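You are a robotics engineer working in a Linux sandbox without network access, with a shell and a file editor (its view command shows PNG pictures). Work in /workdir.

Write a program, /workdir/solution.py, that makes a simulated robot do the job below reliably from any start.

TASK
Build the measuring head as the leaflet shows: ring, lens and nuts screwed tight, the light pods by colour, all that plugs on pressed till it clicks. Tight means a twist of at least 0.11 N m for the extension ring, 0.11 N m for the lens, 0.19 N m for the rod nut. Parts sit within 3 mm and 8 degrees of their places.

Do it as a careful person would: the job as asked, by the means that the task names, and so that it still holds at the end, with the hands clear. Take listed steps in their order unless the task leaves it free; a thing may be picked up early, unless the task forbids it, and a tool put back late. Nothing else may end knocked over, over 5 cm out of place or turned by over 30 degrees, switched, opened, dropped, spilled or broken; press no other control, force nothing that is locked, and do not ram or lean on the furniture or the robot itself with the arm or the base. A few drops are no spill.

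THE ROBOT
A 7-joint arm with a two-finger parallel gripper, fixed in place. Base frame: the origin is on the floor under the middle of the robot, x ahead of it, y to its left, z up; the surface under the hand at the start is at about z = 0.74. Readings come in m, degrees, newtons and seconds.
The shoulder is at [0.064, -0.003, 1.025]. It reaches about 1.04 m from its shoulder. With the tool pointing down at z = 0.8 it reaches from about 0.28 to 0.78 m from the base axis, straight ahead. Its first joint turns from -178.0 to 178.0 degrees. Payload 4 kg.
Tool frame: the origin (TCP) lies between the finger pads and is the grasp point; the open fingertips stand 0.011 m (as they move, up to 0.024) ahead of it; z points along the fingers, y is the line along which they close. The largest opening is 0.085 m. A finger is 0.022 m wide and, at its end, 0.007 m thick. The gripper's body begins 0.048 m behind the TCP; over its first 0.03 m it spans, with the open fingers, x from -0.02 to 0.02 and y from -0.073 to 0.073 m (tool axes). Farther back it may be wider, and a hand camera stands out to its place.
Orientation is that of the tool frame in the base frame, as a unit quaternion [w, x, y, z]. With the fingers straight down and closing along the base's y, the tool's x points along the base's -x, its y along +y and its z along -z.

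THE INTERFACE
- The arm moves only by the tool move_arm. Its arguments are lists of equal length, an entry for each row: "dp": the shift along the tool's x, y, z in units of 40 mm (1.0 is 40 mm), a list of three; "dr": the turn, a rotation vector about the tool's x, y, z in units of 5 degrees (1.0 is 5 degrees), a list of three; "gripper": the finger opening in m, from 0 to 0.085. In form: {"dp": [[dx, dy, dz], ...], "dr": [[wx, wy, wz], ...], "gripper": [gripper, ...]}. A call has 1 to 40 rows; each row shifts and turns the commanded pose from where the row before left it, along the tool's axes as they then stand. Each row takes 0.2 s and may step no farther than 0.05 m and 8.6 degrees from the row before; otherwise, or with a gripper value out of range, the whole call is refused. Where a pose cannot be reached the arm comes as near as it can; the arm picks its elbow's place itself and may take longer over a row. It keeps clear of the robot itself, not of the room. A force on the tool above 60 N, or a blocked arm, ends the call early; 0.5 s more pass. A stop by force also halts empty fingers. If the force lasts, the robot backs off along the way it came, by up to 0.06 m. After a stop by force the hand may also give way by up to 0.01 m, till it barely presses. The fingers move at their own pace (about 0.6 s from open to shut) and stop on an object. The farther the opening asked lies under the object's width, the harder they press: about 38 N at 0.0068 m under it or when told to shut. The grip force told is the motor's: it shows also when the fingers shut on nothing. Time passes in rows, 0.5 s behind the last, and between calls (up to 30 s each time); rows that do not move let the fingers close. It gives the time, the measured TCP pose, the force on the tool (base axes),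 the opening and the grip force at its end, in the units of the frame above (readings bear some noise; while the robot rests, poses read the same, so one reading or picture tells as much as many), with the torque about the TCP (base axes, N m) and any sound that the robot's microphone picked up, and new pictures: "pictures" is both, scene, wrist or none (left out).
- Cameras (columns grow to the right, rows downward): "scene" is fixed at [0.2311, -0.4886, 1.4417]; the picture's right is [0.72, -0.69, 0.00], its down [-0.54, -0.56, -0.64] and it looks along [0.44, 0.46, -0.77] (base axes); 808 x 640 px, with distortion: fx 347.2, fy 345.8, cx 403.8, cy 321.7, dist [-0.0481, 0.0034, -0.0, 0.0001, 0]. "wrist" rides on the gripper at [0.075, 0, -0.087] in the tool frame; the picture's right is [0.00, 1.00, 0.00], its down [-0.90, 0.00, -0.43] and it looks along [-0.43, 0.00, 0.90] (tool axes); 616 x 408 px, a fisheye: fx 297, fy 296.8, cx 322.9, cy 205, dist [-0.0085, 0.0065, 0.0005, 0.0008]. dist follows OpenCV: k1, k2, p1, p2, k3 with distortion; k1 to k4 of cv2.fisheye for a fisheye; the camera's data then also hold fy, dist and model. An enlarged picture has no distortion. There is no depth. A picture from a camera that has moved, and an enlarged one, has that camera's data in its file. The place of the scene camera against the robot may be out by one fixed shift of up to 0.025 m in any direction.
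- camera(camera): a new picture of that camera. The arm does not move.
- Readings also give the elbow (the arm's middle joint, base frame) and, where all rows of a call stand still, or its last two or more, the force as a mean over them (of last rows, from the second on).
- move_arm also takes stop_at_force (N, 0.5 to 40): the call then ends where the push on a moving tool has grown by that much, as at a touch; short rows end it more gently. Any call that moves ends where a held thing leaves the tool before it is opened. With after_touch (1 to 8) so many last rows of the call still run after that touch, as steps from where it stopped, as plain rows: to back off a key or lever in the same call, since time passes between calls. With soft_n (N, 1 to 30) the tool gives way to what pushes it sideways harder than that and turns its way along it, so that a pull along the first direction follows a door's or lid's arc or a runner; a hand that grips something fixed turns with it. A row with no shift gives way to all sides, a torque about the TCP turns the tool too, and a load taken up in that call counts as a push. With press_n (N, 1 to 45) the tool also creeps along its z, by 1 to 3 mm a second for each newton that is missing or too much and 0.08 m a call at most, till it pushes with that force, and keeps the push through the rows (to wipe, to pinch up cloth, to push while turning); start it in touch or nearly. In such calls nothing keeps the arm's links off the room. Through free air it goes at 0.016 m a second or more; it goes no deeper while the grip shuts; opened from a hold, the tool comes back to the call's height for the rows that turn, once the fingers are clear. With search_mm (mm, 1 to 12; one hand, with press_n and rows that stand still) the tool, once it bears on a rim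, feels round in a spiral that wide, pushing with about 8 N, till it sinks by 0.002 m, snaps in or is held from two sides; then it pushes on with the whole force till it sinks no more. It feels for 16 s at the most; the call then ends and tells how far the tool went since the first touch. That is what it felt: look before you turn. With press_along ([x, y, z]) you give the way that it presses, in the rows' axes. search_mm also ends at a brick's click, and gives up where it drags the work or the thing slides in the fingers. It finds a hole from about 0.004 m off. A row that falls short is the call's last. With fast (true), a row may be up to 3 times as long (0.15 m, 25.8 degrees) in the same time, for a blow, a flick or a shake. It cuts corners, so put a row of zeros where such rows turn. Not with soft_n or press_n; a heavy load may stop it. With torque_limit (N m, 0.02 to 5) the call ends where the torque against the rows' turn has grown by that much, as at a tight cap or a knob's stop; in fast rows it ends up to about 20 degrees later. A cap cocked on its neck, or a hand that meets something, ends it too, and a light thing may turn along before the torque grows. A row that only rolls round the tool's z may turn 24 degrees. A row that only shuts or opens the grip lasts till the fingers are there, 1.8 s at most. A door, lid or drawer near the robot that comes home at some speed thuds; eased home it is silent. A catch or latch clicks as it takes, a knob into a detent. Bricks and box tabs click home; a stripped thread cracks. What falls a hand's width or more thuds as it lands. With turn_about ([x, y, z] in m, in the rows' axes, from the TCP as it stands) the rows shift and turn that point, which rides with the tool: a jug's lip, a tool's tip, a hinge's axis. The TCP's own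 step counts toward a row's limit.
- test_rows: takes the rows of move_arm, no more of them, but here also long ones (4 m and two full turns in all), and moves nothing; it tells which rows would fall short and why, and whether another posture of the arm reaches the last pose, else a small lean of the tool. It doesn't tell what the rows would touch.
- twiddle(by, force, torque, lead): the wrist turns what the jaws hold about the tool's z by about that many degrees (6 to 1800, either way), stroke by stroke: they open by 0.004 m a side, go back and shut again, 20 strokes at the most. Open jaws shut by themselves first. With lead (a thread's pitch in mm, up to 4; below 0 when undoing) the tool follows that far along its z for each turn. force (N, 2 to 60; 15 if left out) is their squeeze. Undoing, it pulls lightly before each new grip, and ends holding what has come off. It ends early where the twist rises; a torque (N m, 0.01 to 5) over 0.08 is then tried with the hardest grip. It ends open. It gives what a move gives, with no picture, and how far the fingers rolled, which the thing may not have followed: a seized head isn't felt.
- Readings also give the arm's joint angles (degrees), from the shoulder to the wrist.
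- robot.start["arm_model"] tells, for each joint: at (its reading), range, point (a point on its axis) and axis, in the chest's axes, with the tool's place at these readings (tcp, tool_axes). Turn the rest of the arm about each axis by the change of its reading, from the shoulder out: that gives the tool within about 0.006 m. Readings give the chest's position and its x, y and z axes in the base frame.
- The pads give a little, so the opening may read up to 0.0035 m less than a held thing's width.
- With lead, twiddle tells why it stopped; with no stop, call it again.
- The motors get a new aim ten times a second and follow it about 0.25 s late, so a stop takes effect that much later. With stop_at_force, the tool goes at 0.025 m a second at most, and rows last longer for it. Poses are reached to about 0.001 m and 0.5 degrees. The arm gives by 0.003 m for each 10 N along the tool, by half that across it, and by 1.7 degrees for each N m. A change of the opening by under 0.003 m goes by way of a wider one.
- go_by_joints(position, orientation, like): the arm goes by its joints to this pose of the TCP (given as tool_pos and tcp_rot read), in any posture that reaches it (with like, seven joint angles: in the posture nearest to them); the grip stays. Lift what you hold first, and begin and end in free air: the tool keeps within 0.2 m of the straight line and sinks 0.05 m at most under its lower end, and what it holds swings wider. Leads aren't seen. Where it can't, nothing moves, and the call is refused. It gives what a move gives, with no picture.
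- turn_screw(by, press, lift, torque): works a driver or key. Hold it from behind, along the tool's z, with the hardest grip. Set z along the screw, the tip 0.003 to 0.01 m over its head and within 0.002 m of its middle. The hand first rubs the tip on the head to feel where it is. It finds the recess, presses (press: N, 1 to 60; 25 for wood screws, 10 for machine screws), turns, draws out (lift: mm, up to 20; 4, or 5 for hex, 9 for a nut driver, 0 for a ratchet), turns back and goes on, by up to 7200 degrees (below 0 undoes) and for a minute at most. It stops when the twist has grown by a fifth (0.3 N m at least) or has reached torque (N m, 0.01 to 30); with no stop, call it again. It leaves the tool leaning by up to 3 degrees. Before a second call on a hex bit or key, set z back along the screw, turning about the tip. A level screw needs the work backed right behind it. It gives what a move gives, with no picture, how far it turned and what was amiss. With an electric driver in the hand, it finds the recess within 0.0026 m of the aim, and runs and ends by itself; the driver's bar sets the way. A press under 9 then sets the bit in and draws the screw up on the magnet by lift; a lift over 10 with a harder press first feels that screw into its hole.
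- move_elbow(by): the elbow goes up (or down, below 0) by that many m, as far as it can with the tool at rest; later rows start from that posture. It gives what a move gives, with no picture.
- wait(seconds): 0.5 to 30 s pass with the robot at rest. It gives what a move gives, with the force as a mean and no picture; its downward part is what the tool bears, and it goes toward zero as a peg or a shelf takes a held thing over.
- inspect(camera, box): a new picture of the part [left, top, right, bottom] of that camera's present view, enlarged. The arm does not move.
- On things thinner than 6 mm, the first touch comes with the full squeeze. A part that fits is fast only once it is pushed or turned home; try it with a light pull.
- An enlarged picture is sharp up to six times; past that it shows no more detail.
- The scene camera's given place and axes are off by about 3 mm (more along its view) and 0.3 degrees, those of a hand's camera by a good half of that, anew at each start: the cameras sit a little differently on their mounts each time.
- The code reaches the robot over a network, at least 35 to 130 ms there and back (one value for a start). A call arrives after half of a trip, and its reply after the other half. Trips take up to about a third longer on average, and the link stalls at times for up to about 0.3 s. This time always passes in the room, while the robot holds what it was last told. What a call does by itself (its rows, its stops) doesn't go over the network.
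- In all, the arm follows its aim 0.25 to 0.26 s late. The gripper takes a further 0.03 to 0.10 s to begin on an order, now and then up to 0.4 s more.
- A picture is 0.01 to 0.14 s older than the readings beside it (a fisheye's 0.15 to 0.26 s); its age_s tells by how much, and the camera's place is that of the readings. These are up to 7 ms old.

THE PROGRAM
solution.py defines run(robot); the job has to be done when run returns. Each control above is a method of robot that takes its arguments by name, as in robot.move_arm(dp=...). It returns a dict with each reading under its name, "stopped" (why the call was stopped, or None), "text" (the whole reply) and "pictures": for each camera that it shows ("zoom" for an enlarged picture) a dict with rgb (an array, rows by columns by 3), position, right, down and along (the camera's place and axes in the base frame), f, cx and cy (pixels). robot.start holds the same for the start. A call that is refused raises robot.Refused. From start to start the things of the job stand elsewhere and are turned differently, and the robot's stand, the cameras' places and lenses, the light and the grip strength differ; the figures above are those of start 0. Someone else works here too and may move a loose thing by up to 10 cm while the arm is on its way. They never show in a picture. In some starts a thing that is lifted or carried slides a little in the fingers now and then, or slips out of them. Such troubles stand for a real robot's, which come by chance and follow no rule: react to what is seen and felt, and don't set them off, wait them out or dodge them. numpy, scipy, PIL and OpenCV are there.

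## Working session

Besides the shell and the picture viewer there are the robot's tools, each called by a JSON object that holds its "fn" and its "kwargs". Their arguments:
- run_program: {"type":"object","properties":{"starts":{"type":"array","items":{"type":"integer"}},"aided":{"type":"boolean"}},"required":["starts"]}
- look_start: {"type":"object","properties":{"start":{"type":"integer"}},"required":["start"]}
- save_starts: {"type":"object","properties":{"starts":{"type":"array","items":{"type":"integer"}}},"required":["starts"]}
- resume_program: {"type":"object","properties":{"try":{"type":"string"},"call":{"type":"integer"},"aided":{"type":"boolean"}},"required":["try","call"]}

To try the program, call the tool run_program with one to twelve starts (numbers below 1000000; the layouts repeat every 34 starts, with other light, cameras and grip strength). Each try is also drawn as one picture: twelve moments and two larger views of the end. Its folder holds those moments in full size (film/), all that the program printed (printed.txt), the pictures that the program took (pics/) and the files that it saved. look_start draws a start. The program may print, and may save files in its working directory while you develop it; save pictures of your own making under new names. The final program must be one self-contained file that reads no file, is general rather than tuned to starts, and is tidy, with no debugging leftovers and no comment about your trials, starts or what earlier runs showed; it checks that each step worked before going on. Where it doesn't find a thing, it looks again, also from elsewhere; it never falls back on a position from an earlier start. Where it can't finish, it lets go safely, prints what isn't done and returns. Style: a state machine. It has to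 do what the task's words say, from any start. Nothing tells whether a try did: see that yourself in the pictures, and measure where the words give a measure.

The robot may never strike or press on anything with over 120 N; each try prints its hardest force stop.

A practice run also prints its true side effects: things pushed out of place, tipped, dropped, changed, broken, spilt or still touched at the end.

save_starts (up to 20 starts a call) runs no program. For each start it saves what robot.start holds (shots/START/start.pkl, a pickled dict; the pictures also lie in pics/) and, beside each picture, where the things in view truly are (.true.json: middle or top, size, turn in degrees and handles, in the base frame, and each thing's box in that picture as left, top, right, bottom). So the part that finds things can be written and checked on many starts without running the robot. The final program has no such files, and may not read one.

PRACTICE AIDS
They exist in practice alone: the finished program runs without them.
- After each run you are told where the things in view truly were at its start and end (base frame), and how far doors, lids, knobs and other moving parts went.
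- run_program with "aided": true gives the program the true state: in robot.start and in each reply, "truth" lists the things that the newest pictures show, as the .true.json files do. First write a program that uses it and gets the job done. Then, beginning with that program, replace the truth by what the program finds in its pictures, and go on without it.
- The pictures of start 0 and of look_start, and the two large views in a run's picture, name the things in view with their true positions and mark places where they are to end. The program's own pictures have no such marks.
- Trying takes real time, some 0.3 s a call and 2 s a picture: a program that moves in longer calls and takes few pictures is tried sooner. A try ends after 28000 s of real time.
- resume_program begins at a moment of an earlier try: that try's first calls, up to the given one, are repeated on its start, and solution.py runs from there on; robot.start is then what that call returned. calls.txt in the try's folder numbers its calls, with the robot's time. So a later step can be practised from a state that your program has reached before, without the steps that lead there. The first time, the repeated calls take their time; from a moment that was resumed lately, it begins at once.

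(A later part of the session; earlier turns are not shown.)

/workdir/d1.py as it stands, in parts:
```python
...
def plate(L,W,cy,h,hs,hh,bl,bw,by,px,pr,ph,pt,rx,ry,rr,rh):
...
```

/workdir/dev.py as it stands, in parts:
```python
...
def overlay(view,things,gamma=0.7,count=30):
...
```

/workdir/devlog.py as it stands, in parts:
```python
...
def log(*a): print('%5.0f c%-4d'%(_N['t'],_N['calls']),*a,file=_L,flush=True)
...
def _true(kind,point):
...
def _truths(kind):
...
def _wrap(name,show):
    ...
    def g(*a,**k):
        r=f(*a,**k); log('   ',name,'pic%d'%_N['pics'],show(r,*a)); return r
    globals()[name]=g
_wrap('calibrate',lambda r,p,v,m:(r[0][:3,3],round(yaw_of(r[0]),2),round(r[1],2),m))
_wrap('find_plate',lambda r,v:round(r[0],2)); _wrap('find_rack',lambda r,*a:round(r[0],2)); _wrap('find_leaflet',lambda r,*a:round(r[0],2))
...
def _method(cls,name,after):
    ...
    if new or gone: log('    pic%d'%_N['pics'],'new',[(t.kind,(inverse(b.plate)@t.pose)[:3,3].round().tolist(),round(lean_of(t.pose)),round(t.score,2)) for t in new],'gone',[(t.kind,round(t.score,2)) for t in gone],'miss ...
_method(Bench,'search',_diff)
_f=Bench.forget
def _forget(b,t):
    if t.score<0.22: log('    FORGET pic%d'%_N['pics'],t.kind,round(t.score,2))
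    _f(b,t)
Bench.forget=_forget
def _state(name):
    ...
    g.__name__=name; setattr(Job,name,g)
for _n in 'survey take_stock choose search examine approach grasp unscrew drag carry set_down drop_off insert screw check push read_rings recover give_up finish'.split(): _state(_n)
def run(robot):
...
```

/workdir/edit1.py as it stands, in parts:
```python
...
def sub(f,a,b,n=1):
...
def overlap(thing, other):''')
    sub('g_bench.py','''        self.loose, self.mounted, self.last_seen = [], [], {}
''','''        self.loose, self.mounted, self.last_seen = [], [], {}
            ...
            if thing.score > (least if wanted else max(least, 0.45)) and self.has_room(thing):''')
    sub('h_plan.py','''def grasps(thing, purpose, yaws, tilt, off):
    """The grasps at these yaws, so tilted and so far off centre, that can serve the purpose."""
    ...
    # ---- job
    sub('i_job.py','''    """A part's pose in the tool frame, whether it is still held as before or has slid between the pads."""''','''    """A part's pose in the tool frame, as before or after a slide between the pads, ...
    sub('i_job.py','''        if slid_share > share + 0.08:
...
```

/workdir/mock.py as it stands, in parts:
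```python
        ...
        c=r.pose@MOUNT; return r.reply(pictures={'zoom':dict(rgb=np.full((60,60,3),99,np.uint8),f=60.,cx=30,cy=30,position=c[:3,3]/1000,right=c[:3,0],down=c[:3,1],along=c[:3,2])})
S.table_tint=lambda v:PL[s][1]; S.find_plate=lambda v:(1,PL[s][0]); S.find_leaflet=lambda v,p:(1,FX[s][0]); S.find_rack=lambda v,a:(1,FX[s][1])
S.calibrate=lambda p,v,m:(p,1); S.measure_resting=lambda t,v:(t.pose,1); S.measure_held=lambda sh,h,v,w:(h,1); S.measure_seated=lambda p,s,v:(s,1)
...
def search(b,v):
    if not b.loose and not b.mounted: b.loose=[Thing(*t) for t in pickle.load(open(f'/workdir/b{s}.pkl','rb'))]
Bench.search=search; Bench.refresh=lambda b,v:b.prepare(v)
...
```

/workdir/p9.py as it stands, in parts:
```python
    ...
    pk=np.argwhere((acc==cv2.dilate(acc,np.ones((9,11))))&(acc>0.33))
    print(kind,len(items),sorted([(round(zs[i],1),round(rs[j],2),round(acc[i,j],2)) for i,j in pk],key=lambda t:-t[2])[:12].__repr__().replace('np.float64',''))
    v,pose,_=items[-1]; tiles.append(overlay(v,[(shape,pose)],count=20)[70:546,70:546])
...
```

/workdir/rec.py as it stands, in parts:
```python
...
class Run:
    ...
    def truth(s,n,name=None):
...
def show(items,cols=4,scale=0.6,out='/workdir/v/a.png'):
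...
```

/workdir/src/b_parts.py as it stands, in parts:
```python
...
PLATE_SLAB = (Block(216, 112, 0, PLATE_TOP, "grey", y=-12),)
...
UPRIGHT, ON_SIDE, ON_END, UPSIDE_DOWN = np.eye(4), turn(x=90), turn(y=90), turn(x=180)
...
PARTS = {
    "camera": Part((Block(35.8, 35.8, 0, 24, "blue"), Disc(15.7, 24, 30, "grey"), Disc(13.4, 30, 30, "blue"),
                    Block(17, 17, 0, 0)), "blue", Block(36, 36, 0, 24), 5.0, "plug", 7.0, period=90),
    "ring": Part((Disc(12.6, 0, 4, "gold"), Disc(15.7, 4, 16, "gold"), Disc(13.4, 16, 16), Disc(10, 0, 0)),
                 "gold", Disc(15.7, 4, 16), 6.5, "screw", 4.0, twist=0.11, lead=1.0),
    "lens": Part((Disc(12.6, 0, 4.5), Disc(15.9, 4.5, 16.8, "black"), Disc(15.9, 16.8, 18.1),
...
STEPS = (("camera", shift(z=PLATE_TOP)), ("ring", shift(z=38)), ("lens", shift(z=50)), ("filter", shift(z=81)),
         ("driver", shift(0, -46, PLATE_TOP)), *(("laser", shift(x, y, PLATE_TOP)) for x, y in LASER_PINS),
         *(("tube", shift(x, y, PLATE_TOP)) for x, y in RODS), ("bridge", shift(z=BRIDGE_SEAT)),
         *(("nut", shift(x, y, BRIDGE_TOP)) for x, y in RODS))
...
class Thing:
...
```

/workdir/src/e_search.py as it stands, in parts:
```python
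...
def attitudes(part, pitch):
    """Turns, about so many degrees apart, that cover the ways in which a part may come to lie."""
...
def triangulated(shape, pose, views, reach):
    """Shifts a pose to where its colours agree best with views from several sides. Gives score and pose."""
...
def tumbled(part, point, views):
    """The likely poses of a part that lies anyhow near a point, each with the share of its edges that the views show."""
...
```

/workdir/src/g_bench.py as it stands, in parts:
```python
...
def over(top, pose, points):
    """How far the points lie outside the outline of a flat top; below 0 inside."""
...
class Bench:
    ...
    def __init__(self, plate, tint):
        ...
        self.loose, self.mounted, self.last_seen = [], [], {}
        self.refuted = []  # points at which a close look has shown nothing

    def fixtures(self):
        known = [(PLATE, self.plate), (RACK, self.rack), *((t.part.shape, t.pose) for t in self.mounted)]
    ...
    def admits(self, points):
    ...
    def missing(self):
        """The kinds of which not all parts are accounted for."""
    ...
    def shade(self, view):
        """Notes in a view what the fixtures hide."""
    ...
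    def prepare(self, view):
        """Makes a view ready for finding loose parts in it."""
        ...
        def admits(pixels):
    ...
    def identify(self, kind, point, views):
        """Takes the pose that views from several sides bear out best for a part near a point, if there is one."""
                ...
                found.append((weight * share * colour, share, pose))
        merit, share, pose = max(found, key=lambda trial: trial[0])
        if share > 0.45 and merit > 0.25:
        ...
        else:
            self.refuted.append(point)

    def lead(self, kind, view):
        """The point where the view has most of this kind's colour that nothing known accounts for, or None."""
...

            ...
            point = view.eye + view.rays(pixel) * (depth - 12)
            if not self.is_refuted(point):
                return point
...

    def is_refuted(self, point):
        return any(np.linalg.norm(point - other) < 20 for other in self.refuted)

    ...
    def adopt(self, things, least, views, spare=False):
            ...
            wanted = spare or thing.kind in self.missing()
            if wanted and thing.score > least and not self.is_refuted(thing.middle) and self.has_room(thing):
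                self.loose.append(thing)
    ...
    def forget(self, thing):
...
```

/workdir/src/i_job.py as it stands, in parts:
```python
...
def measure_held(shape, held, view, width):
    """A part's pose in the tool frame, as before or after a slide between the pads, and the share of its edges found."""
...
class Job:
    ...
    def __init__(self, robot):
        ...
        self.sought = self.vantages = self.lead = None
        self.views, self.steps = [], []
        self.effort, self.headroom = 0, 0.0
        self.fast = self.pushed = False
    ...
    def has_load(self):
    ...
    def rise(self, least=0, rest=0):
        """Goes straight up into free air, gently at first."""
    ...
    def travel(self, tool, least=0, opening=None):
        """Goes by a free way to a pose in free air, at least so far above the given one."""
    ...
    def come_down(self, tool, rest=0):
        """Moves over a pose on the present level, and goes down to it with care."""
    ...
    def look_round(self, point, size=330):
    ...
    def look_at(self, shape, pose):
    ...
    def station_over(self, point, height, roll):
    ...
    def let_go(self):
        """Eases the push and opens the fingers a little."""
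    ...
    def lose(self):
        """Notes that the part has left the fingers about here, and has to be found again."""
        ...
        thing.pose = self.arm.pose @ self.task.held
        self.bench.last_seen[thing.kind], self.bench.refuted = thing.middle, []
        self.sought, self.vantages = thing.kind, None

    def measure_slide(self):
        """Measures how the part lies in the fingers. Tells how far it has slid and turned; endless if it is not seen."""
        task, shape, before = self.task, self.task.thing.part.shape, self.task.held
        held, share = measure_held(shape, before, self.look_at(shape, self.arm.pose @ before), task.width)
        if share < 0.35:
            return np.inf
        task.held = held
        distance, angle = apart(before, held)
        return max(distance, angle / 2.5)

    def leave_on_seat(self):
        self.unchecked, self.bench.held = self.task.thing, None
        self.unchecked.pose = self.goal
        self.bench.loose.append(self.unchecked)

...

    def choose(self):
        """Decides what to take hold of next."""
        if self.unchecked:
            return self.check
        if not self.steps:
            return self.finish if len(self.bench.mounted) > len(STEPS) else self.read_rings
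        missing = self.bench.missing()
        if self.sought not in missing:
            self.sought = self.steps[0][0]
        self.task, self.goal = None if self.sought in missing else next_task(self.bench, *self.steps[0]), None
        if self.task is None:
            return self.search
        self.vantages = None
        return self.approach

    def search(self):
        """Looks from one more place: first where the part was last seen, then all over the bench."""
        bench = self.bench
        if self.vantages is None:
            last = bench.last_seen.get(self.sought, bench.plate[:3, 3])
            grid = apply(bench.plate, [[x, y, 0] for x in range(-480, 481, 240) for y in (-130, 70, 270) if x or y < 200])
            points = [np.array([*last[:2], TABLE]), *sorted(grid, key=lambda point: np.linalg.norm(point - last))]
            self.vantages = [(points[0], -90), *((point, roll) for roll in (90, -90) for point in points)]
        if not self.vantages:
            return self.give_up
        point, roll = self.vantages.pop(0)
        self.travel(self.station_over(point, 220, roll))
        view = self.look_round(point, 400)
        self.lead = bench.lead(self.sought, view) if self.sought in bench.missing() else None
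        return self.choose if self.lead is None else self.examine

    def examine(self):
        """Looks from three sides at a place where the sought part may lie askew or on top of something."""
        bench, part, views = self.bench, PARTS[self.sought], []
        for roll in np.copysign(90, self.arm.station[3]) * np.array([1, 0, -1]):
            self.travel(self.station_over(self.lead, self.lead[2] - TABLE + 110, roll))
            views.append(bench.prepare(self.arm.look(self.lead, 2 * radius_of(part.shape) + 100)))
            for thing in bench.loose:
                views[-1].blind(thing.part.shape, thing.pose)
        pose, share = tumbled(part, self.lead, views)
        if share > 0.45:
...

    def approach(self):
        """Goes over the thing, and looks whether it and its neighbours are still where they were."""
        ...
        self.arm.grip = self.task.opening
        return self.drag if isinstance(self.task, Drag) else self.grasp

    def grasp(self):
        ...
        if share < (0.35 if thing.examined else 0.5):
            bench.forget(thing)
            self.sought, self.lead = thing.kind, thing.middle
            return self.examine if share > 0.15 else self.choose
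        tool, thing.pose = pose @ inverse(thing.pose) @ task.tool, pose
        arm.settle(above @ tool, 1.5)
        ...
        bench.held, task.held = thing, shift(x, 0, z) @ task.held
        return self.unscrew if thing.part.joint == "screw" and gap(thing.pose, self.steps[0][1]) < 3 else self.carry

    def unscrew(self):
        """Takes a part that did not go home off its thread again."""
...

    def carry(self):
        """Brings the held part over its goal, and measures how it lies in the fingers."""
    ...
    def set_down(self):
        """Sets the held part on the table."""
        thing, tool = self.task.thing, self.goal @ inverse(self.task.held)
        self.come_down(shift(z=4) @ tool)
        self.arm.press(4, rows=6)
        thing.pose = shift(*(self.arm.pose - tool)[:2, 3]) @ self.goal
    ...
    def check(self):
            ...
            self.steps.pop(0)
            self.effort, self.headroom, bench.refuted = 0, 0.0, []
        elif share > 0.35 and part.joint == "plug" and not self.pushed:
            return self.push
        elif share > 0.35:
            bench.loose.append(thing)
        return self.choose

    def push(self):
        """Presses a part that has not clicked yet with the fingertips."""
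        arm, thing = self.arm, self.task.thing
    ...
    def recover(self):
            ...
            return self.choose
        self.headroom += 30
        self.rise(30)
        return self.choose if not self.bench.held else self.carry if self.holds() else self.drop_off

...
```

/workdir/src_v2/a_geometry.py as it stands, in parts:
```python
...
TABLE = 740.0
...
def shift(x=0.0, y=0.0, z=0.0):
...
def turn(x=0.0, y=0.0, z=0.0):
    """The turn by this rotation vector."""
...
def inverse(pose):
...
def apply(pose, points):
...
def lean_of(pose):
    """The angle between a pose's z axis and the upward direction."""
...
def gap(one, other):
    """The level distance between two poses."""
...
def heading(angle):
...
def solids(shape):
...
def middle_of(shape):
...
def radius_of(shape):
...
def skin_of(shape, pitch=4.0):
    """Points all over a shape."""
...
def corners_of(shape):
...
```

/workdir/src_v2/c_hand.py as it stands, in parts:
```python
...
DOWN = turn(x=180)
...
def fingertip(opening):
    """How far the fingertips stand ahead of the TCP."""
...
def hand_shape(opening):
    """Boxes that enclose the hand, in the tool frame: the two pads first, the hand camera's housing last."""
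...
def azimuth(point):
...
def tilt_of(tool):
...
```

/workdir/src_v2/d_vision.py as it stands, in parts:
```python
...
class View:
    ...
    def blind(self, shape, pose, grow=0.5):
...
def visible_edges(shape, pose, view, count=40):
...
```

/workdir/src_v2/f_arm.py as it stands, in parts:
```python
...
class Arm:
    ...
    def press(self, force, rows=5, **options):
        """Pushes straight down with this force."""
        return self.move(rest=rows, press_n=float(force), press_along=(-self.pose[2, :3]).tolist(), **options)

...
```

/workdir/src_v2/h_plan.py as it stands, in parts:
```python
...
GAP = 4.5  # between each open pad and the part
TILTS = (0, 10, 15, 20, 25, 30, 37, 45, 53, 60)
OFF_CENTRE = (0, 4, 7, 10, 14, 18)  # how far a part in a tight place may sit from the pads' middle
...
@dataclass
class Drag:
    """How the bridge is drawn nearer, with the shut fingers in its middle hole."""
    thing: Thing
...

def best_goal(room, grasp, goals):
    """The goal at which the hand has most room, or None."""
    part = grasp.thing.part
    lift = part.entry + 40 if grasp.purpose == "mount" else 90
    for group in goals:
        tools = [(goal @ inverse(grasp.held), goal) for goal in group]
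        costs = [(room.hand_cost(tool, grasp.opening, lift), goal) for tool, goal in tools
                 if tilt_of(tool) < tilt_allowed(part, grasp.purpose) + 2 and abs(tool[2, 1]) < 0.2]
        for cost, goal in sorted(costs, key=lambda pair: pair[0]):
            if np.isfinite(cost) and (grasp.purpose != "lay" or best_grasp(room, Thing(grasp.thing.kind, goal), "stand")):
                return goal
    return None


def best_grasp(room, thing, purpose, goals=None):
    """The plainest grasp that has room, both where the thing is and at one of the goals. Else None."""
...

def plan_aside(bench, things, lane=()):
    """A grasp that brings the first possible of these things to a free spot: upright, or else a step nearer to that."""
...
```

View /workdir/v/a.png

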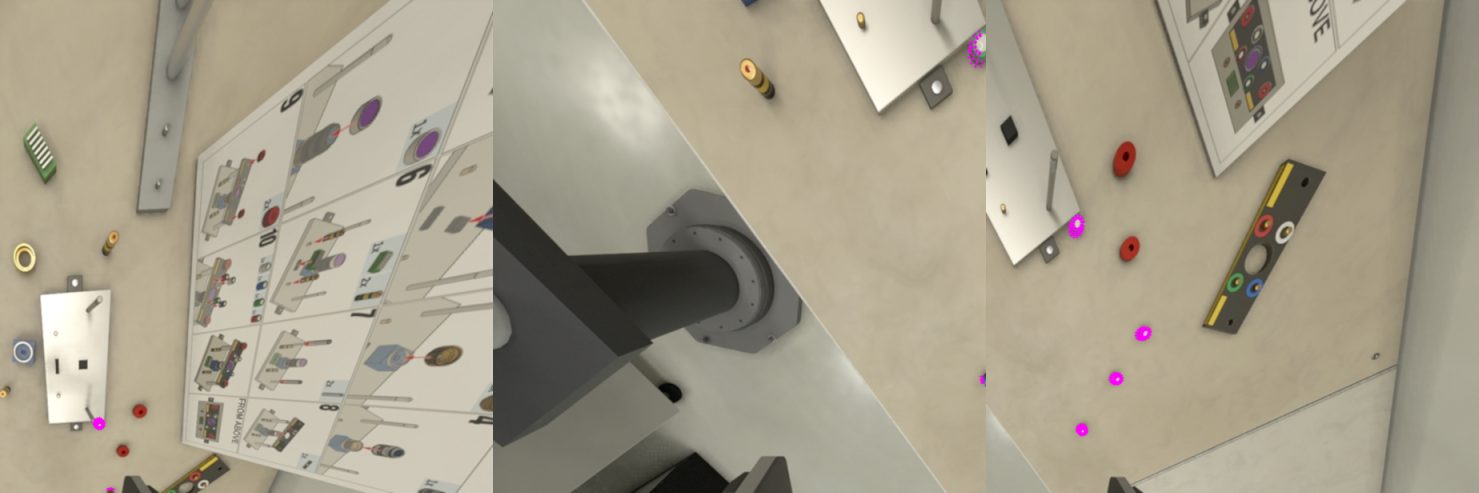

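```bash
cd /workdir; cat > edit5.py <<'EOF'
from edit1 import sub
s=open('src/h_plan.py').read()
a=s.index('def best_goal'); b=s.index('def best_grasp')
s=s[:a]+'''def best_goal(room, grasp, goals):
    """The goal at which the hand has most room, or None. A part is laid only where it can be stood up next."""
    part = grasp.thing.part
    lift = part.entry + 40 if grasp.purpose == "mount" else 90
    for group in goals:
        tools = [(goal @ inverse(grasp.held), goal) for goal in group]
        costs = [(room.hand_cost(tool, grasp.opening, lift), goal) for tool, goal in tools
                 if tilt_of(tool) < tilt_allowed(part, grasp.purpose) + 2 and abs(tool[2, 1]) < 0.2]
        for cost, goal in sorted(costs, key=lambda pair: pair[0])[:2]:
            if np.isfinite(cost) and (grasp.purpose != "lay" or aside_grasp(room, Thing(grasp.thing.kind, goal), ["stand"])):
                return goal
    return None


'''+s[b:]
a=s.index('def plan_aside')
s=s[:a]+'''def aside_grasp(room, thing, purposes=("stand", "lay"), lane=()):
    """A grasp that brings a thing to a free spot: upright, or else a step nearer to that. Else None."""
    spots = room.free_spots(thing.part.shape, thing.middle, lane)
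    for purpose in purposes[:2 if lean_of(thing.pose) > 45 else 1]:
        grasp = best_grasp(room, thing, purpose, goals_for(thing.part, purpose, None, spots))
        if grasp:
            return replace(grasp, lane=lane)
    return None


def plan_aside(bench, things, lane=()):
    """A grasp that brings the first possible of these things to a free spot."""
    return next(filter(None, (aside_grasp(Room(bench, [thing]), thing, lane=lane) for thing in things)), None)


def in_the_way(bench, shape, poses, margin, but):
    """The loose things, but for one, that are near a shape at any of these poses."""
    def distance(thing, pose):
        points = apply(inverse(pose) @ thing.pose, skin_of(thing.part.shape))
        return min(solid.distance(points).min() for solid in solids(shape))
    return [thing for thing in bench.loose if thing is not but and min(distance(thing, pose) for pose in poses) < margin]


def make_room(bench, grasp):
    """A grasp that takes away one of the loose things that are in the way of another grasp."""
    shape = hand_shape(round(grasp.opening))
    blockers = in_the_way(bench, shape, [grasp.tool], 3, grasp.thing)
    return plan_aside(bench, blockers, (apply(grasp.tool, corners_of(shape)),))


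def shoving_tools(thing, angle):
    """Poses for the shut fingers to move a thing towards this angle: in the bridge's middle hole, or behind a part."""
    if thing.kind == "bridge":
        low = shift(*thing.pose[:3, 3] + 3 * heading(angle) + [0, 0, 2.5]) @ turn(z=angle + 180) @ DOWN
        return [low @ turn(y=tilt) @ shift(11, 0, -fingertip(0)) for tilt in TILTS[:-1]]
    skin = apply(thing.pose, skin_of(thing.part.shape))
    behind = thing.middle + heading(angle) * ((skin - thing.middle) @ heading(angle)).min()
    behind[2] = skin[:, 2].min() + 3
    return [shift(*behind - heading(angle) * (20 if side % 180 else 16) + [0, 0, 11 * abs(np.sin(np.radians(tilt)))])
            @ turn(z=angle + side) @ DOWN @ turn(y=tilt) @ shift(z=-fingertip(0))
            for tilt in (0, 15, -15, 30, -30) for side in (90, 270, 0, 180)]


def plan_shove(bench, thing):
    """Moves a thing to where it can be taken, along the best lane; first clears that lane."""
    shape, fixed, lanes = thing.part.shape, Room(bench, bench.loose), []
    least = fixed.clearance(shape, thing.pose, 10) - 0.5
    wide, pitch = (60, 15) if thing.kind == "bridge" else (180, 8)
    for angle in azimuth(thing.middle) + 180 + np.arange(-wide, wide + 1, 15):
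        poses = [thing.pose]
        while len(poses) < 1.6 * pitch:
            poses.append(shift(*pitch * heading(angle)) @ poses[-1])
            if fixed.clearance(shape, poses[-1], 10) < least or not bench.admits(apply(poses[-1], corners_of(shape))).all():
                break
            if len(poses) > 3 and any_grasp(fixed, replace(thing, pose=poses[-3])):
                blockers = in_the_way(bench, shape, poses[1:], 10, thing)
                lanes.append((len(blockers) + len(poses) / 20, angle, poses, blockers))
                break
    for _, angle, poses, blockers in sorted(lanes, key=lambda lane: lane[0]):
        if blockers:
            task = plan_aside(bench, blockers, tuple(apply(pose, skin_of(shape)) for pose in poses))
        else:
            room, way = Room(bench, [thing]), (poses[-1] - poses[0])[:3, 3] + PLAY * heading(angle)
            task = next((Shove(thing, tool, way) for tool in shoving_tools(thing, angle)
                         if all(np.isfinite(room.hand_cost(shift(*k * way) @ tool, 0, 70)) for k in np.linspace(0, 1, 5))), None)
        if task:
            return task
    return None


def any_grasp(room, thing):
    """A grasp of use for a thing, wherever it may go next. Else None."""
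    if lean_of(thing.pose) < 45:
        return best_grasp(room, thing, "mount" if thing.kind == "bridge" else "stand")
    return best_grasp(room, thing, "stand") or best_grasp(room, thing, "lay")


def next_task(bench, kind, seat):
    """What to take hold of next to get a part of this kind onto its seat. None if nothing helps."""
    things = sorted((thing for thing in bench.loose if thing.kind == kind), key=lambda thing: gap(thing.pose, seat))
    if not things:
        return None
    strays = [t for t in bench.loose if t is not things[0] and over(PLATE_SLAB[0], bench.plate, t.middle) < 0]
    task = plan_aside(bench, strays)
    for thing in things:
        task = task or best_grasp(Room(bench, [thing]), thing, "mount", goals_for(thing.part, "mount", seat, ()))
    if task:
        return task
    fixed, seated = Room(bench, bench.loose), Thing(kind, seat)
    if not best_grasp(Room(bench, things[:1]), seated, "mount"):
        grasp = best_grasp(fixed, seated, "mount")
        return grasp and make_room(bench, grasp)
    task = plan_aside(bench, things)
    for thing in things:
        grasp = None if task else any_grasp(fixed, thing)
        task = task or grasp and make_room(bench, grasp) or plan_shove(bench, thing)
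    return task
'''
open('src/h_plan.py','w').write(s)
sub('h_plan.py','''class Drag:
    """How the bridge is drawn nearer, with the shut fingers in its middle hole."""''','''class Shove:
    """How a thing that cannot be taken where it is gets moved with the shut fingers."""''')
sub('h_plan.py','''TILTS = (0,''','''PLAY = 9.0  # that shut fingers go before they meet the thing that they shove
TILTS = (0,''')
sub('h_plan.py','''(20 if side % 180 else 16)''','''(PLAY + (7 if side % 180 else 11))''')

# ---- arm
sub('f_arm.py','''        """Pushes straight down with this force."""
        return self.move(rest=rows, press_n=float(force), press_along=(-self.pose[2, :3]).tolist(), **options)''',
'''        """Pushes straight down with this force, or pulls up if it is below 0."""
        way = -np.sign(force) * self.pose[2, :3]
        return self.move(rest=rows, press_n=abs(float(force)), press_along=way.tolist(), **options)''')

# ---- bench
sub('g_bench.py','''        self.refuted = []  # points at which a close look has shown nothing
''','''        self.refuted = []  # points at which a close look has shown nothing
        self.fallen = set()  # the kinds of which a part has left the fingers and may lie anyhow
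''')

# ---- job
sub('i_job.py','''        self.views, self.steps = [], []
''','''        self.views, self.steps, self.unfound = [], [], set()
''')
sub('i_job.py','''        self.bench.last_seen[thing.kind], self.bench.refuted = thing.middle, []
        self.sought, self.vantages = thing.kind, None

''','''        self.bench.last_seen[thing.kind], self.bench.refuted = thing.middle, []
        self.bench.fallen.add(thing.kind)
        self.unfound.discard(thing.kind)
        self.sought, self.vantages = thing.kind, None

    def doubt(self, thing):
        """Gives up what is believed of a thing, so as to examine it."""
        self.bench.forget(thing)
        self.sought, self.lead = thing.kind, thing.middle
        return self.examine

    def on_thread(self):
        """Whether the held part may have taken on the thread of its seat."""
        part, pose = self.task.thing.part, self.arm.pose @ self.task.held
        return part.joint == "screw" and apart(pose, self.steps[0][1])[0] < part.entry + 8

''')
sub('i_job.py','''        held, share = measure_held(shape, before, self.look_at(shape, self.arm.pose @ before), task.width)
        if share < 0.35:
''','''        view = self.bench.shade(self.look_at(shape, self.arm.pose @ before))
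        if len(visible_edges(shape, view.tool @ before, view)[0]) < 30:
            return 0.0
        held, share = measure_held(shape, before, view, task.width)
        if share < 0.35:
''')
s=open('src/i_job.py').read()
a=s.index('    def choose(self)'); b=s.index('    def approach(self)')
s=s[:a]+'''    def choose(self):
        """Decides what to take hold of next. Parts that are not accounted for are looked for first."""
        if self.unchecked:
            return self.check
        if not self.steps:
            return self.finish if len(self.bench.mounted) > len(STEPS) else self.read_rings
        kind, seat = self.steps[0]
        wanted = [missing for missing in self.bench.missing() if missing not in self.unfound]
        self.task, self.goal = None if wanted else next_task(self.bench, kind, seat), None
        if self.task:
            self.sought = None
            return self.approach
        doubtful = [thing for thing in self.bench.loose if thing.kind == kind and not thing.examined]
        if doubtful and not wanted:
            return self.doubt(doubtful[0])
        if self.sought not in (wanted or [kind]):
            self.sought, self.vantages = (wanted or [kind])[0], None
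        return self.search

    def search(self):
        """Looks from one more place: first where the part was last seen, then all over the bench."""
        bench, known = self.bench, list(self.bench.loose)
        if self.vantages is None:
            last = bench.last_seen.get(self.sought, bench.plate[:3, 3])
            grid = apply(bench.plate, [[x, y, 0] for x in range(-480, 481, 240) for y in (-130, 70, 270) if x or y < 200])
            points = [np.array([*last[:2], TABLE]), *sorted(grid, key=lambda point: np.linalg.norm(point - last))]
            self.vantages = [(points[0], -90), *((point, roll) for roll in (90, -90) for point in points)]
        if not self.vantages:
            again = self.sought in self.unfound
            self.unfound.add(self.sought)
            self.sought, bench.refuted = None, []
            return self.give_up if again else self.choose
        point, roll = self.vantages.pop(0)
        self.travel(self.station_over(point, 220, roll))
        view = self.look_round(point, 400)
        found = [thing for thing in bench.loose if thing not in known and thing.kind == self.sought]
        if found and self.sought in bench.fallen:
            return self.doubt(found[0])
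        self.lead = bench.lead(self.sought, view) if self.sought in bench.missing() else None
        return self.choose if self.lead is None else self.examine

    def examine(self):
        """Looks from three sides at a place where the sought part may lie askew or on top of something."""
        bench, views = self.bench, []
        for roll in np.copysign(90, self.arm.station[3]) * np.array([1, 0, -1]):
            self.travel(self.station_over(self.lead, self.lead[2] - TABLE + 110, roll))
            views.append(bench.prepare(self.arm.look(self.lead, 2 * radius_of(PARTS[self.sought].shape) + 100)))
            for thing in bench.loose:
                views[-1].blind(thing.part.shape, thing.pose)
        bench.identify(self.sought, self.lead, views)
        return self.choose

'''+s[b:]
a=s.index('    def unscrew(self)'); b=s.index('    def carry(self)')
s=s[:a]+'''    def draw_off(self):
        """Takes a part that has not gone home off its thread again, without tugging at what it sits on."""
        arm, part = self.arm, self.task.thing.part
        for _ in range(5):
            height = arm.pose[2, 3]
            arm.press(-3.5, rows=8)
            if arm.pose[2, 3] > height + part.entry + 3 or not self.has_load():
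                return self.carry
            arm.twiddle(-1800, 0.5, -part.lead)
            arm.set_grip(0)
        self.let_go()
        self.lose()
        return self.choose

    def shove(self):
        """Sets the shut fingers down in the bridge's middle hole or behind a part, and moves it along the table."""
        arm, task = self.arm, self.task
        along = task.way / np.linalg.norm(task.way)
        self.come_down(task.tool)
        arm.move(shift(*task.way) @ task.tool, step=20, stop_at_force=15)
        task.thing.pose = shift(*along * max(0.0, (arm.pose - task.tool)[:3, 3] @ along - PLAY)) @ task.thing.pose
        arm.go(shift(*-6 * along) @ arm.pose, step=5)
        self.rise(90, rest=2)
        self.look_round(task.thing.middle)
        return self.choose

'''+s[b:]
open('src/i_job.py','w').write(s)
sub('i_job.py','return self.drag if isinstance(self.task, Drag) else self.grasp','return self.shove if isinstance(self.task, Shove) else self.grasp')
sub('i_job.py','''            bench.forget(thing)
            self.sought, self.lead = thing.kind, thing.middle
            return self.examine if share > 0.15 else self.choose
''','''            return self.doubt(thing)
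''')
sub('i_job.py','''        return self.unscrew if thing.part.joint == "screw" and gap(thing.pose, self.steps[0][1]) < 3 else self.carry
''','''        return self.draw_off if self.on_thread() else self.carry
''')
sub('i_job.py','''        """Sets the held part on the table."""
        thing, tool = self.task.thing, self.goal @ inverse(self.task.held)
        self.come_down(shift(z=4) @ tool)
''','''        """Sets the held part on the table. If something is in the way there, another spot is taken."""
        thing, tool = self.task.thing, self.goal @ inverse(self.task.held)
        try:
            self.come_down(shift(z=4) @ tool)
        except Stopped:
            if self.arm.pose[2, 3] > tool[2, 3] + 8:
                self.task.lane, self.goal = (*self.task.lane, apply(self.goal, skin_of(thing.part.shape))), None
                return self.recover
''')
sub('i_job.py','''            self.effort, self.headroom, bench.refuted = 0, 0.0, []
''','''            self.effort, self.headroom, bench.refuted = 0, 0.0, []
''')
sub('i_job.py','''        elif share > 0.35:
            bench.loose.append(thing)
''','''        elif share > 0.35:
            if thing.kind == "filter" and thing.kind in bench.fallen:
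                # A filter looks the same both ways up, but plugs on only one way.
                thing.pose = thing.pose @ shift(z=part.body.z1) @ UPSIDE_DOWN
            bench.loose.append(thing)
''')
sub('i_job.py','''        self.headroom += 30
        self.rise(30)
''','''        if self.bench.held and self.on_thread():
            return self.draw_off
        self.headroom += 30
        self.rise(30)
''')
EOF
python edit5.py
sed -i 's/grasp unscrew drag carry/grasp draw_off shove carry/; s/in(.grasp.,.drag.)/in("grasp","shove")/; s/_wrap(.find_rack.,lambda r,\*a:round(r\[0\],2)); //; /^_wrap(.tumbled/d; s/_wrap(.measure_resting.,lambda r,t,v:/_wrap("measure_resting",lambda r,t,v,*o:/' devlog.py
python - <<'EOF'
s=open('/workdir/devlog.py').read()
s=s.replace("r=f(*a,**k); log('   ',name,'pic%d'%_N['pics'],show(r,*a)); return r","r=f(*a,**k)\n        if _N.get('state')!='examine': log('   ',name,'pic%d'%_N['pics'],show(r,*a))\n        return r")
s=s.replace("_method(Bench,'search',_diff)\n","""_method(Bench,'search',_diff)
def _ident(b,before,kind,point,views):
    new=[t for t in b.loose if t not in before]
    log('    identify pic%d'%_N['pics'],kind,'lead',apply(inverse(b.plate),point).round(),[(apply(inverse(b.plate),t.middle).round().tolist(),round(lean_of(t.pose)),_true(kind,t.middle)) for t in new] or ('REFUTED',_truths(kind)))
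_method(Bench,'identify',_ident)
""")
open('/workdir/devlog.py','w').write(s)
s=open('/workdir/mock.py').read()
s=s.replace("; S.find_rack=lambda v,a:(1,FX[s][1])","").replace("    if not b.loose and not b.mounted: b.loose=","    if not b.loose and not b.mounted: b.rack=FX[s][1]; b.loose=")
open('/workdir/mock.py','w').write(s)
EOF
sh mk.sh devlog.py; export OMP_NUM_THREADS=1; cat p6.py; for s in 55 42; do timeout 250 python mock.py $s; grep -E "GRASP|SHOVE|END|GIVE|Trace|Error" /tmp/mock/log.txt | cut -c1-100; done
```

```text
from dev import *
PL=pickle.load(open('plates.pkl','rb')); FX=pickle.load(open('fix.pkl','rb'))
import os
def bench_of(s):
    f=f'b{s}.pkl'; P,tint=PL[s]; b=Bench(P,tint); b.leaflet,b.rack=FX[s]
    if not os.path.exists(f):
        vs=views_of(f'runs/019_start{s}')[:10]
        for v in vs: b.prepare(v)
        b.search(vs); pickle.dump([(t.kind,t.pose,t.score) for t in b.loose],open(f,'wb'))
    b.loose=[Thing(*t) for t in pickle.load(open(f,'rb'))]; return b
def dry(b,verbose=True):
    steps=[(k,b.plate@p) for k,p in STEPS]+[(n+' pod',b.plate@shift(x,y,92)) for n,(x,y) in zip(POD_COLOURS,POD_PINS)]
    out=[]; n=0
    while steps and n<40:
        kind,seat=steps[0]; t=time.time(); task=next_task(b,kind,seat); n+=1
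        if task is None: out.append(f'FAIL {kind}'); b.loose=[x for x in b.loose if x is not next((y for y in b.loose if y.kind==kind),None)]; b.mounted.append(Thing(kind,steps.pop(0)[1])); continue
        th=task.thing
        if isinstance(task,Drag):
            th.pose=shift(*task.way*(1-9/np.linalg.norm(task.way)))@th.pose; out.append('DRAG %.0f t%.0f (%.1fs)'%(np.linalg.norm(task.way),tilt_of(task.tool),time.time()-t)); continue
        b.loose.remove(th); room=Room(b)
        goal=best_goal(room,task,goals_for(th.part,task.purpose,seat,room.free_spots(th.part.shape,th.middle,task.lane)))
        tool=goal@inverse(task.held); carried=[(hand_shape(round(task.width)),np.eye(4)),(th.part.shape,task.held)]
        up=room.way_up(task.tool,carried); dn=room.way_up(tool,carried,th.part.entry+10); r=room.route(polar(up[-1]),dn[-1],carried)
        if task.purpose!='mount' or tilt_of(task.tool)>1 or verbose: out.append('%s:%s x%.0f t%.0f/%.0f c%.0f/%.0f z%.0f n%d (%.1fs)'%(th.kind,task.purpose,apply(task.held,middle_of(th.part.shape))[0],tilt_of(task.tool),tilt_of(tool),room.clearance(hand_shape(round(task.opening)),shift(z=6)@task.tool,20),room.clearance(hand_shape(round(task.opening)),shift(z=6)@tool,20),max([p[2,3] for p in r]+[0])-TABLE,len(r),time.time()-t))
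        th.pose=goal
        if task.purpose=='mount': b.mounted.append(th); steps.pop(0)
        else: b.loose.append(th)
    return out
if __name__=='__main__':
  for s in [int(a) for a in sys.argv[1:]]:
    b=bench_of(s); print(s,len(b.loose),b.missing(),' | '.join(dry(b,s==34)),flush=True)
The measuring head is built.
   35 c30   GRASP camera mount r523 az73 z769 roll-8 tilt0 e1
   70 c57   GRASP ring mount r516 az48 z770 roll-3 tilt0 e1
  190 c73   GRASP lens mount r439 az64 z775 roll-4 tilt0 e1
  307 c89   GRASP filter stand r696 az42 z766 roll3 tilt0 e1
  328 c105  GRASP filter mount r480 az48 z766 roll-3 tilt0 e2
  349 c123  GRASP driver mount r565 az59 z765 roll48 tilt0 e1
  376 c141  GRASP laser lay r675 az18 z769 roll-69 tilt10 e1
  397 c157  GRASP laser stand r460 az27 z768 roll-89 tilt45 e2
  425 c173  GRASP laser mount r543 az52 z782 roll-7 tilt0 e3
  447 c191  GRASP laser stand r750 az50 z785 roll-5 tilt10 e1
  468 c207  GRASP laser mount r480 az48 z782 roll-3 tilt0 e2
  490 c225  GRASP tube mount r670 az56 z823 roll4 tilt0 e1
  513 c243  GRASP tube mount r681 az59 z823 roll0 tilt0 e1
  537 c261  SHOVE bridge drag r826 az21 z768 roll-45 tilt37 e1
  554 c268  GRASP bridge mount r723 az30 z764 roll-68 tilt15 e2
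  574 c286  GRASP nut mount r521 az17 z768 roll-2 tilt0 e1
  692 c302  GRASP nut stand r763 az13 z770 roll2 tilt15 e1
  714 c318  GRASP nut mount r481 az16 z768 roll-1 tilt0 e2
  837 c336  GRASP white pod mount r609 az0 z767 roll-0 tilt0 e1
  859 c354  GRASP blue pod mount r589 az-5 z767 roll5 tilt0 e1
  880 c372  GRASP green pod stand r718 az20 z769 roll-5 tilt10 e1
  902 c388  GRASP green pod mount r481 az21 z767 roll-6 tilt0 e2
  923 c406  GRASP red pod mount r584 az12 z767 roll3 tilt0 e1
  943 c423  END real 14 s cpu 14 pics 148
The measuring head is built.
   33 c30   GRASP laser stand r531 az37 z794 roll-7 tilt0 e1
   56 c46   GRASP camera mount r418 az15 z769 roll13 tilt0 e2
   91 c73   GRASP ring mount r395 az85 z770 roll5 tilt0 e1
  212 c89   GRASP lens mount r578 az84 z775 roll6 tilt0 e1
  332 c105  GRASP filter mount r337 az49 z766 roll-4 tilt0 e1
  354 c123  GRASP driver stand r817 az67 z770 roll-10 tilt25 e1
  378 c139  GRASP driver mount r476 az86 z765 roll-56 tilt0 e2
  403 c157  GRASP laser mount r392 az69 z782 roll6 tilt0 e1
  425 c175  GRASP laser mount r478 az74 z782 roll0 tilt0 e1
  449 c193  GRASP tube mount r560 az64 z823 roll-4 tilt0 e1
  471 c211  GRASP tube mount r585 az68 z823 roll7 tilt0 e1
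  496 c229  SHOVE bridge drag r790 az5 z769 roll45 tilt25 e1
  513 c236  GRASP bridge mount r686 az-5 z761 roll85 tilt0 e2
  536 c254  GRASP nut mount r601 az27 z768 roll3 tilt0 e1
  654 c270  GRASP nut mount r662 az8 z768 roll7 tilt0 e1
  777 c288  GRASP white pod mount r483 az-4 z767 roll4 tilt0 e1
  799 c306  GRASP blue pod mount r524 az-6 z767 roll6 tilt0 e1
  820 c324  GRASP green pod mount r411 az3 z767 roll-3 tilt0 e1
  841 c342  GRASP red pod mount r465 az10 z767 roll5 tilt0 e1
  861 c359  END real 10 s cpu 11 pics 128
```

```bash
cd /workdir; cat > edit6.py <<'EOF'
from edit1 import sub
sub('g_bench.py','''        self.refuted = []  # points at which a close look has shown nothing''','''        self.refuted = []  # the kinds and points at which a close look has shown nothing''')
sub('g_bench.py','''            self.refuted.append(point)''','''            self.refuted.append((kind, point))''')
sub('g_bench.py','''            if not self.is_refuted(point):''','''            if not self.is_refuted(kind, point):''')
sub('g_bench.py','''    def is_refuted(self, point):
        return any(np.linalg.norm(point - other) < 20 for other in self.refuted)''','''    def is_refuted(self, kind, point):
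        return any(np.linalg.norm(point - place) < 20 for other, place in self.refuted if other == kind)''')
sub('g_bench.py','''not self.is_refuted(thing.middle) and''','''not self.is_refuted(thing.kind, thing.middle) and''')
sub('i_job.py','''            self.sought = None
            return self.approach''','''            self.sought = self.vantages = None
            return self.approach''')
EOF
python edit6.py; cat > t8.py <<'EOF'
from rec import *
for run in sys.argv[1:]:
    r=Run(run); ex=[n for n in sorted(r.R) if r.R[n]['state']=='examine']; tr=[ex[k:k+3] for k in range(0,len(ex),3)]
    if run=='021_start70': tr=tr[:2]+tr[-1:]
    for ns in tr:
        t0=time.time(); b=r.bench(ns[-1]); kind=r.R[ns[-1]]['sought']; views=[]
        for n in ns:
            views.append(b.prepare(r.view(n)))
            for t in b.loose: views[-1].blind(t.part.shape,t.pose)
        k=len(b.loose); b.identify(kind,r.R[ns[-1]]['point'],views)
        p=apply(inverse(b.plate),r.R[ns[-1]]['point'])
        T=min(r.truth(ns[-1],kind.split()[-1]) or [('',[0,0,999],0,0)],key=lambda t:np.linalg.norm(t[1]-p))
        print(run,ns[-1],kind,'lead',p.round(),'->',[(apply(inverse(b.plate),t.middle).round(1).tolist(),round(lean_of(t.pose))) for t in b.loose[k:]],'TRUE',T[1:3],getattr(b,'dbg',''),'%.0fs'%(time.time()-t0),flush=True)
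EOF
sed -i 's/^        merit, share, pose = max(found, key=lambda trial: trial\[0\])/&\n        self.dbg = [(round(m,2),round(s,2),round(lean_of(p))) for m,s,p in sorted(found[1:],key=lambda t:-t[0])[:1]+[t for t in sorted(found[1:],key=lambda t:-t[0]) if abs(lean_of(t[2])-lean_of(pose))>30][:1]] #DBG/' src/g_bench.py
export OMP_NUM_THREADS=1; (timeout 550 python t8.py 021_start70 021_start73 021_start97 > o1.txt 2>&1 & timeout 550 python t8.py 021_start76 > o2.txt 2>&1; wait); cat o1.txt o2.txt | sed 's/np.float64//g'
```

```text
021_start70 38 ring lead [-8.  4. 54.] -> [([-0.1, 0.3, 49.7], 2)] TRUE ([-0.2, 0.1, 50.0], 0) [((0.62), 0.73, 2), ((0.38), 0.47, 173)] 5s
021_start70 44 ring lead [-8.  5. 54.] -> [([0.1, 0.1, 49.7], 2)] TRUE ([-0.2, 0.1, 50.0], 0) [((0.64), 0.75, 2), ((0.38), 0.47, 169)] 5s
021_start70 122 ring lead [ 0.  0. 50.] -> [] TRUE ([-0.2, 0.1, 50.0], 0) [((0.15), 0.41, 28), ((0.07), 0.21, 160)] 4s
021_start73 185 nut lead [218. -18.   7.] -> [] TRUE ([218.9, 80.8, 7.0], 0) [((0.23), 0.35, 180), ((0.19), 0.34, 90)] 5s
021_start73 201 nut lead [-15. 214.   7.] -> [] TRUE ([-16.5, 218.3, 13.0], 58) [((0.33), 0.38, 15), ((0.27), 0.32, 165)] 6s
021_start73 209 nut lead [-14. 214.   7.] -> [([-15.8, 218.5, 12.9], 59)] TRUE ([-16.5, 218.3, 13.0], 58) [((0.58), 0.7, 59), ((0.33), 0.39, 15)] 6s
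021_start97 32 ring lead [-137.  -83.    8.] -> [([-136.9, -85.8, 8.0], 180)] TRUE ([-136.9, -85.4, 8.0], 180) [((0.61), 0.64, 180), ((0.38), 0.43, 0)] 6s
021_start97 42 ring lead [ 1. 10. 55.] -> [([3.5, 3.1, 49.7], 178)] TRUE ([3.3, 3.6, 50.0], 180) [((0.6), 0.69, 178), ((0.54), 0.63, 2)] 5s
021_start76 42 ring lead [-0.  0. 46.] -> [([-2.2, 1.2, 49.1], 18)] TRUE ([-2.2, 1.5, 49.0], 17) [((0.75), 0.87, 18), ((0.36), 0.42, 163)] 6s
021_start76 81 driver lead [-321.  -61.    9.] -> [([-321.3, -60.8, 9.0], 0)] TRUE ([-321.4, -61.5, 9.0], 0) [((0.72), 0.74, 0), ((0.46), 0.54, 180)] 19s
021_start76 154 tube lead [-288.   29.   35.] -> [([-316.8, 54.4, 7.8], 90)] TRUE ([-288.4, 33.1, 45.0], 0) [((0.31), 0.45, 90), ((0.11), 0.18, 180)] 12s
021_start76 158 tube lead [-221.   19.   13.] -> [] TRUE ([-288.4, 33.1, 45.0], 0) [((0.21), 0.33, 91), ((0.06), 0.12, 180)] 10s
021_start76 172 tube lead [-261.   24.   11.] -> [] TRUE ([-288.4, 33.1, 45.0], 0) [((0.16), 0.26, 90), ((0.09), 0.19, 0)] 15s
021_start76 176 tube lead [-311.   28.   14.] -> [] TRUE ([-288.4, 33.1, 45.0], 0) [((0.28), 0.44, 90), ((0.11), 0.21, 0)] 14s
021_start76 180 tube lead [-342.   54.   14.] -> [] TRUE ([-332.9, 43.9, 45.0], 0) [((0.3), 0.42, 90), ((0.1), 0.16, 180)] 13s
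021_start76 184 tube lead [-196.    5.   11.] -> [] TRUE ([-288.4, 33.1, 45.0], 0) [((0.22), 0.35, 91), ((0.11), 0.18, 180)] 12s
021_start76 188 tube lead [-198.   26.   16.] -> [] TRUE ([-288.4, 33.1, 45.0], 0) [((0.21), 0.3, 90), ((0.13), 0.23, 144)] 13s
021_start76 193 tube lead [-349.   31.   15.] -> [] TRUE ([-332.9, 43.9, 45.0], 0) [((0.28), 0.4, 90), ((0.08), 0.14, 0)] 14s
021_start76 197 tube lead [-315.  -62.   11.] -> [] TRUE ([-288.4, 33.1, 45.0], 0) [((0.14), 0.3, 90), ((0.11), 0.21, 180)] 8s
021_start76 206 tube lead [-325.  -63.   12.] -> [] TRUE ([-288.4, 33.1, 45.0], 0) [((0.14), 0.29, 90), ((0.13), 0.24, 180)] 8s
021_start76 213 tube lead [-291.   24.   13.] -> [] TRUE ([-288.4, 33.1, 45.0], 0) [((0.31), 0.45, 90), ((0.12), 0.23, 180)] 14s
021_start76 223 tube lead [-317.  -58.   12.] -> [] TRUE ([-288.4, 33.1, 45.0], 0) [((0.13), 0.28, 90), ((0.12), 0.23, 180)] 10s
```

```bash
cd /workdir; cat > t9.py <<'EOF'
from rec import *
r=Run('021_start73'); 
for ns in ([199,200,201],[207,208,209]):
    b=r.bench(ns[-1]); views=[b.prepare(r.view(n)) for n in ns]; part=PARTS['nut']; point=r.R[ns[-1]]['point']
    shape,middle=part.shape,shift(*middle_of(part.shape))
    tr=[triangulated(shape,shift(*point)@a@inverse(middle),views,30) for a in attitudes(part,45)]; p=(max(tr,key=lambda t:t[0])[1]@middle)[:3,3]
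    print('point',apply(inverse(b.plate),p))
    tr=sorted([triangulated(shape,shift(*p)@a@inverse(middle),views,5) for a in attitudes(part,18)],key=lambda t:-t[0])
    print([(round(s,2),round(lean_of(q)),round(np.degrees(np.arctan2(q[1,2],q[0,2])))) for s,q in tr[:30]])
    res=list(tumbled(part,point,views)); print([(round(s,2),round(lean_of(q)),round(np.degrees(np.arctan2(q[1,2],q[0,2])))) for q,s in res])
    best=max(res,key=lambda t:t[1])[0]
    if ns[0]==207:
        b1=r.bench(201); v1=[b1.prepare(r.view(n)) for n in (199,200,201)]; print('true pose in first views',fit(shape,best,v1,[1,1,1,3,3,0],best@middle)[1],triangulated(shape,best,v1,2)[0])
        grid([overlay(v,[(shape,best)])[158:458,158:458] for v in v1+views],6,'v/a.png',0.8)
EOF
OMP_NUM_THREADS=1 timeout 200 python t9.py | sed 's/np.float64//g'
```

```text
point [-15.74 216.18  12.46]
[((0.94), 18, -154), ((0.93), 18, -103), ((0.93), 18, 154), ((0.93), 0, 0), ((0.92), 180, 0), ((0.92), 18, 103), ((0.92), 162, 0), ((0.92), 162, 51), ((0.92), 18, -51), ((0.92), 162, 103), ((0.92), 162, -51), ((0.92), 18, 0), ((0.91), 36, -150), ((0.91), 162, 154), ((0.91), 36, 180), ((0.91), 126, 42), ((0.91), 54, -127), ((0.91), 54, -148), ((0.91), 36, -120), ((0.91), 18, 51), ((0.9), 144, 0), ((0.9), 36, -90), ((0.9), 162, -103), ((0.9), 144, 60), ((0.9), 144, 30), ((0.9), 108, 36), ((0.9), 126, 64), ((0.9), 108, 54), ((0.9), 144, 90), ((0.89), 126, 21)]
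[(0.38, 15, -178), (0.3, 10, -104), (0.36, 13, 160), (0.37, 16, 168), (0.31, 173, 10), (0.39, 16, 164), (0.32, 165, -25), (0.32, 167, -20), (0.35, 7, -89), (0.3, 172, 86), (0.3, 168, 2), (0.33, 8, -49), (0.33, 22, -163), (0.31, 165, 132), (0.34, 23, -170), (0.26, 121, 44)]
point [-15.67 216.14  12.39]
[((0.94), 18, -154), ((0.94), 18, -103), ((0.93), 18, 154), ((0.93), 0, 0), ((0.92), 162, 0), ((0.92), 18, 103), ((0.92), 18, -51), ((0.92), 180, 0), ((0.92), 162, 51), ((0.92), 54, -127), ((0.91), 18, 0), ((0.91), 126, 42), ((0.91), 162, 103), ((0.91), 36, -150), ((0.91), 162, 154), ((0.91), 18, 51), ((0.91), 162, -51), ((0.91), 36, -120), ((0.91), 54, -148), ((0.9), 36, 180), ((0.9), 144, 90), ((0.9), 144, 0), ((0.9), 36, -90), ((0.9), 162, -103), ((0.9), 108, 36), ((0.9), 144, 60), ((0.9), 126, 21), ((0.9), 108, 54), ((0.89), 126, 64), ((0.89), 144, 30)]
[(0.36, 8, -129), (0.37, 9, -117), (0.35, 12, 179), (0.36, 15, 170), (0.29, 167, -6), (0.39, 15, 168), (0.37, 17, -81), (0.3, 170, -6), (0.29, 171, 14), (0.7, 59, -135), (0.33, 11, -59), (0.3, 121, 44), (0.29, 166, 54), (0.32, 22, -156), (0.3, 167, 137), (0.36, 10, 152)]
true pose in first views 0.6666666666666666 0.9164883374434086
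```

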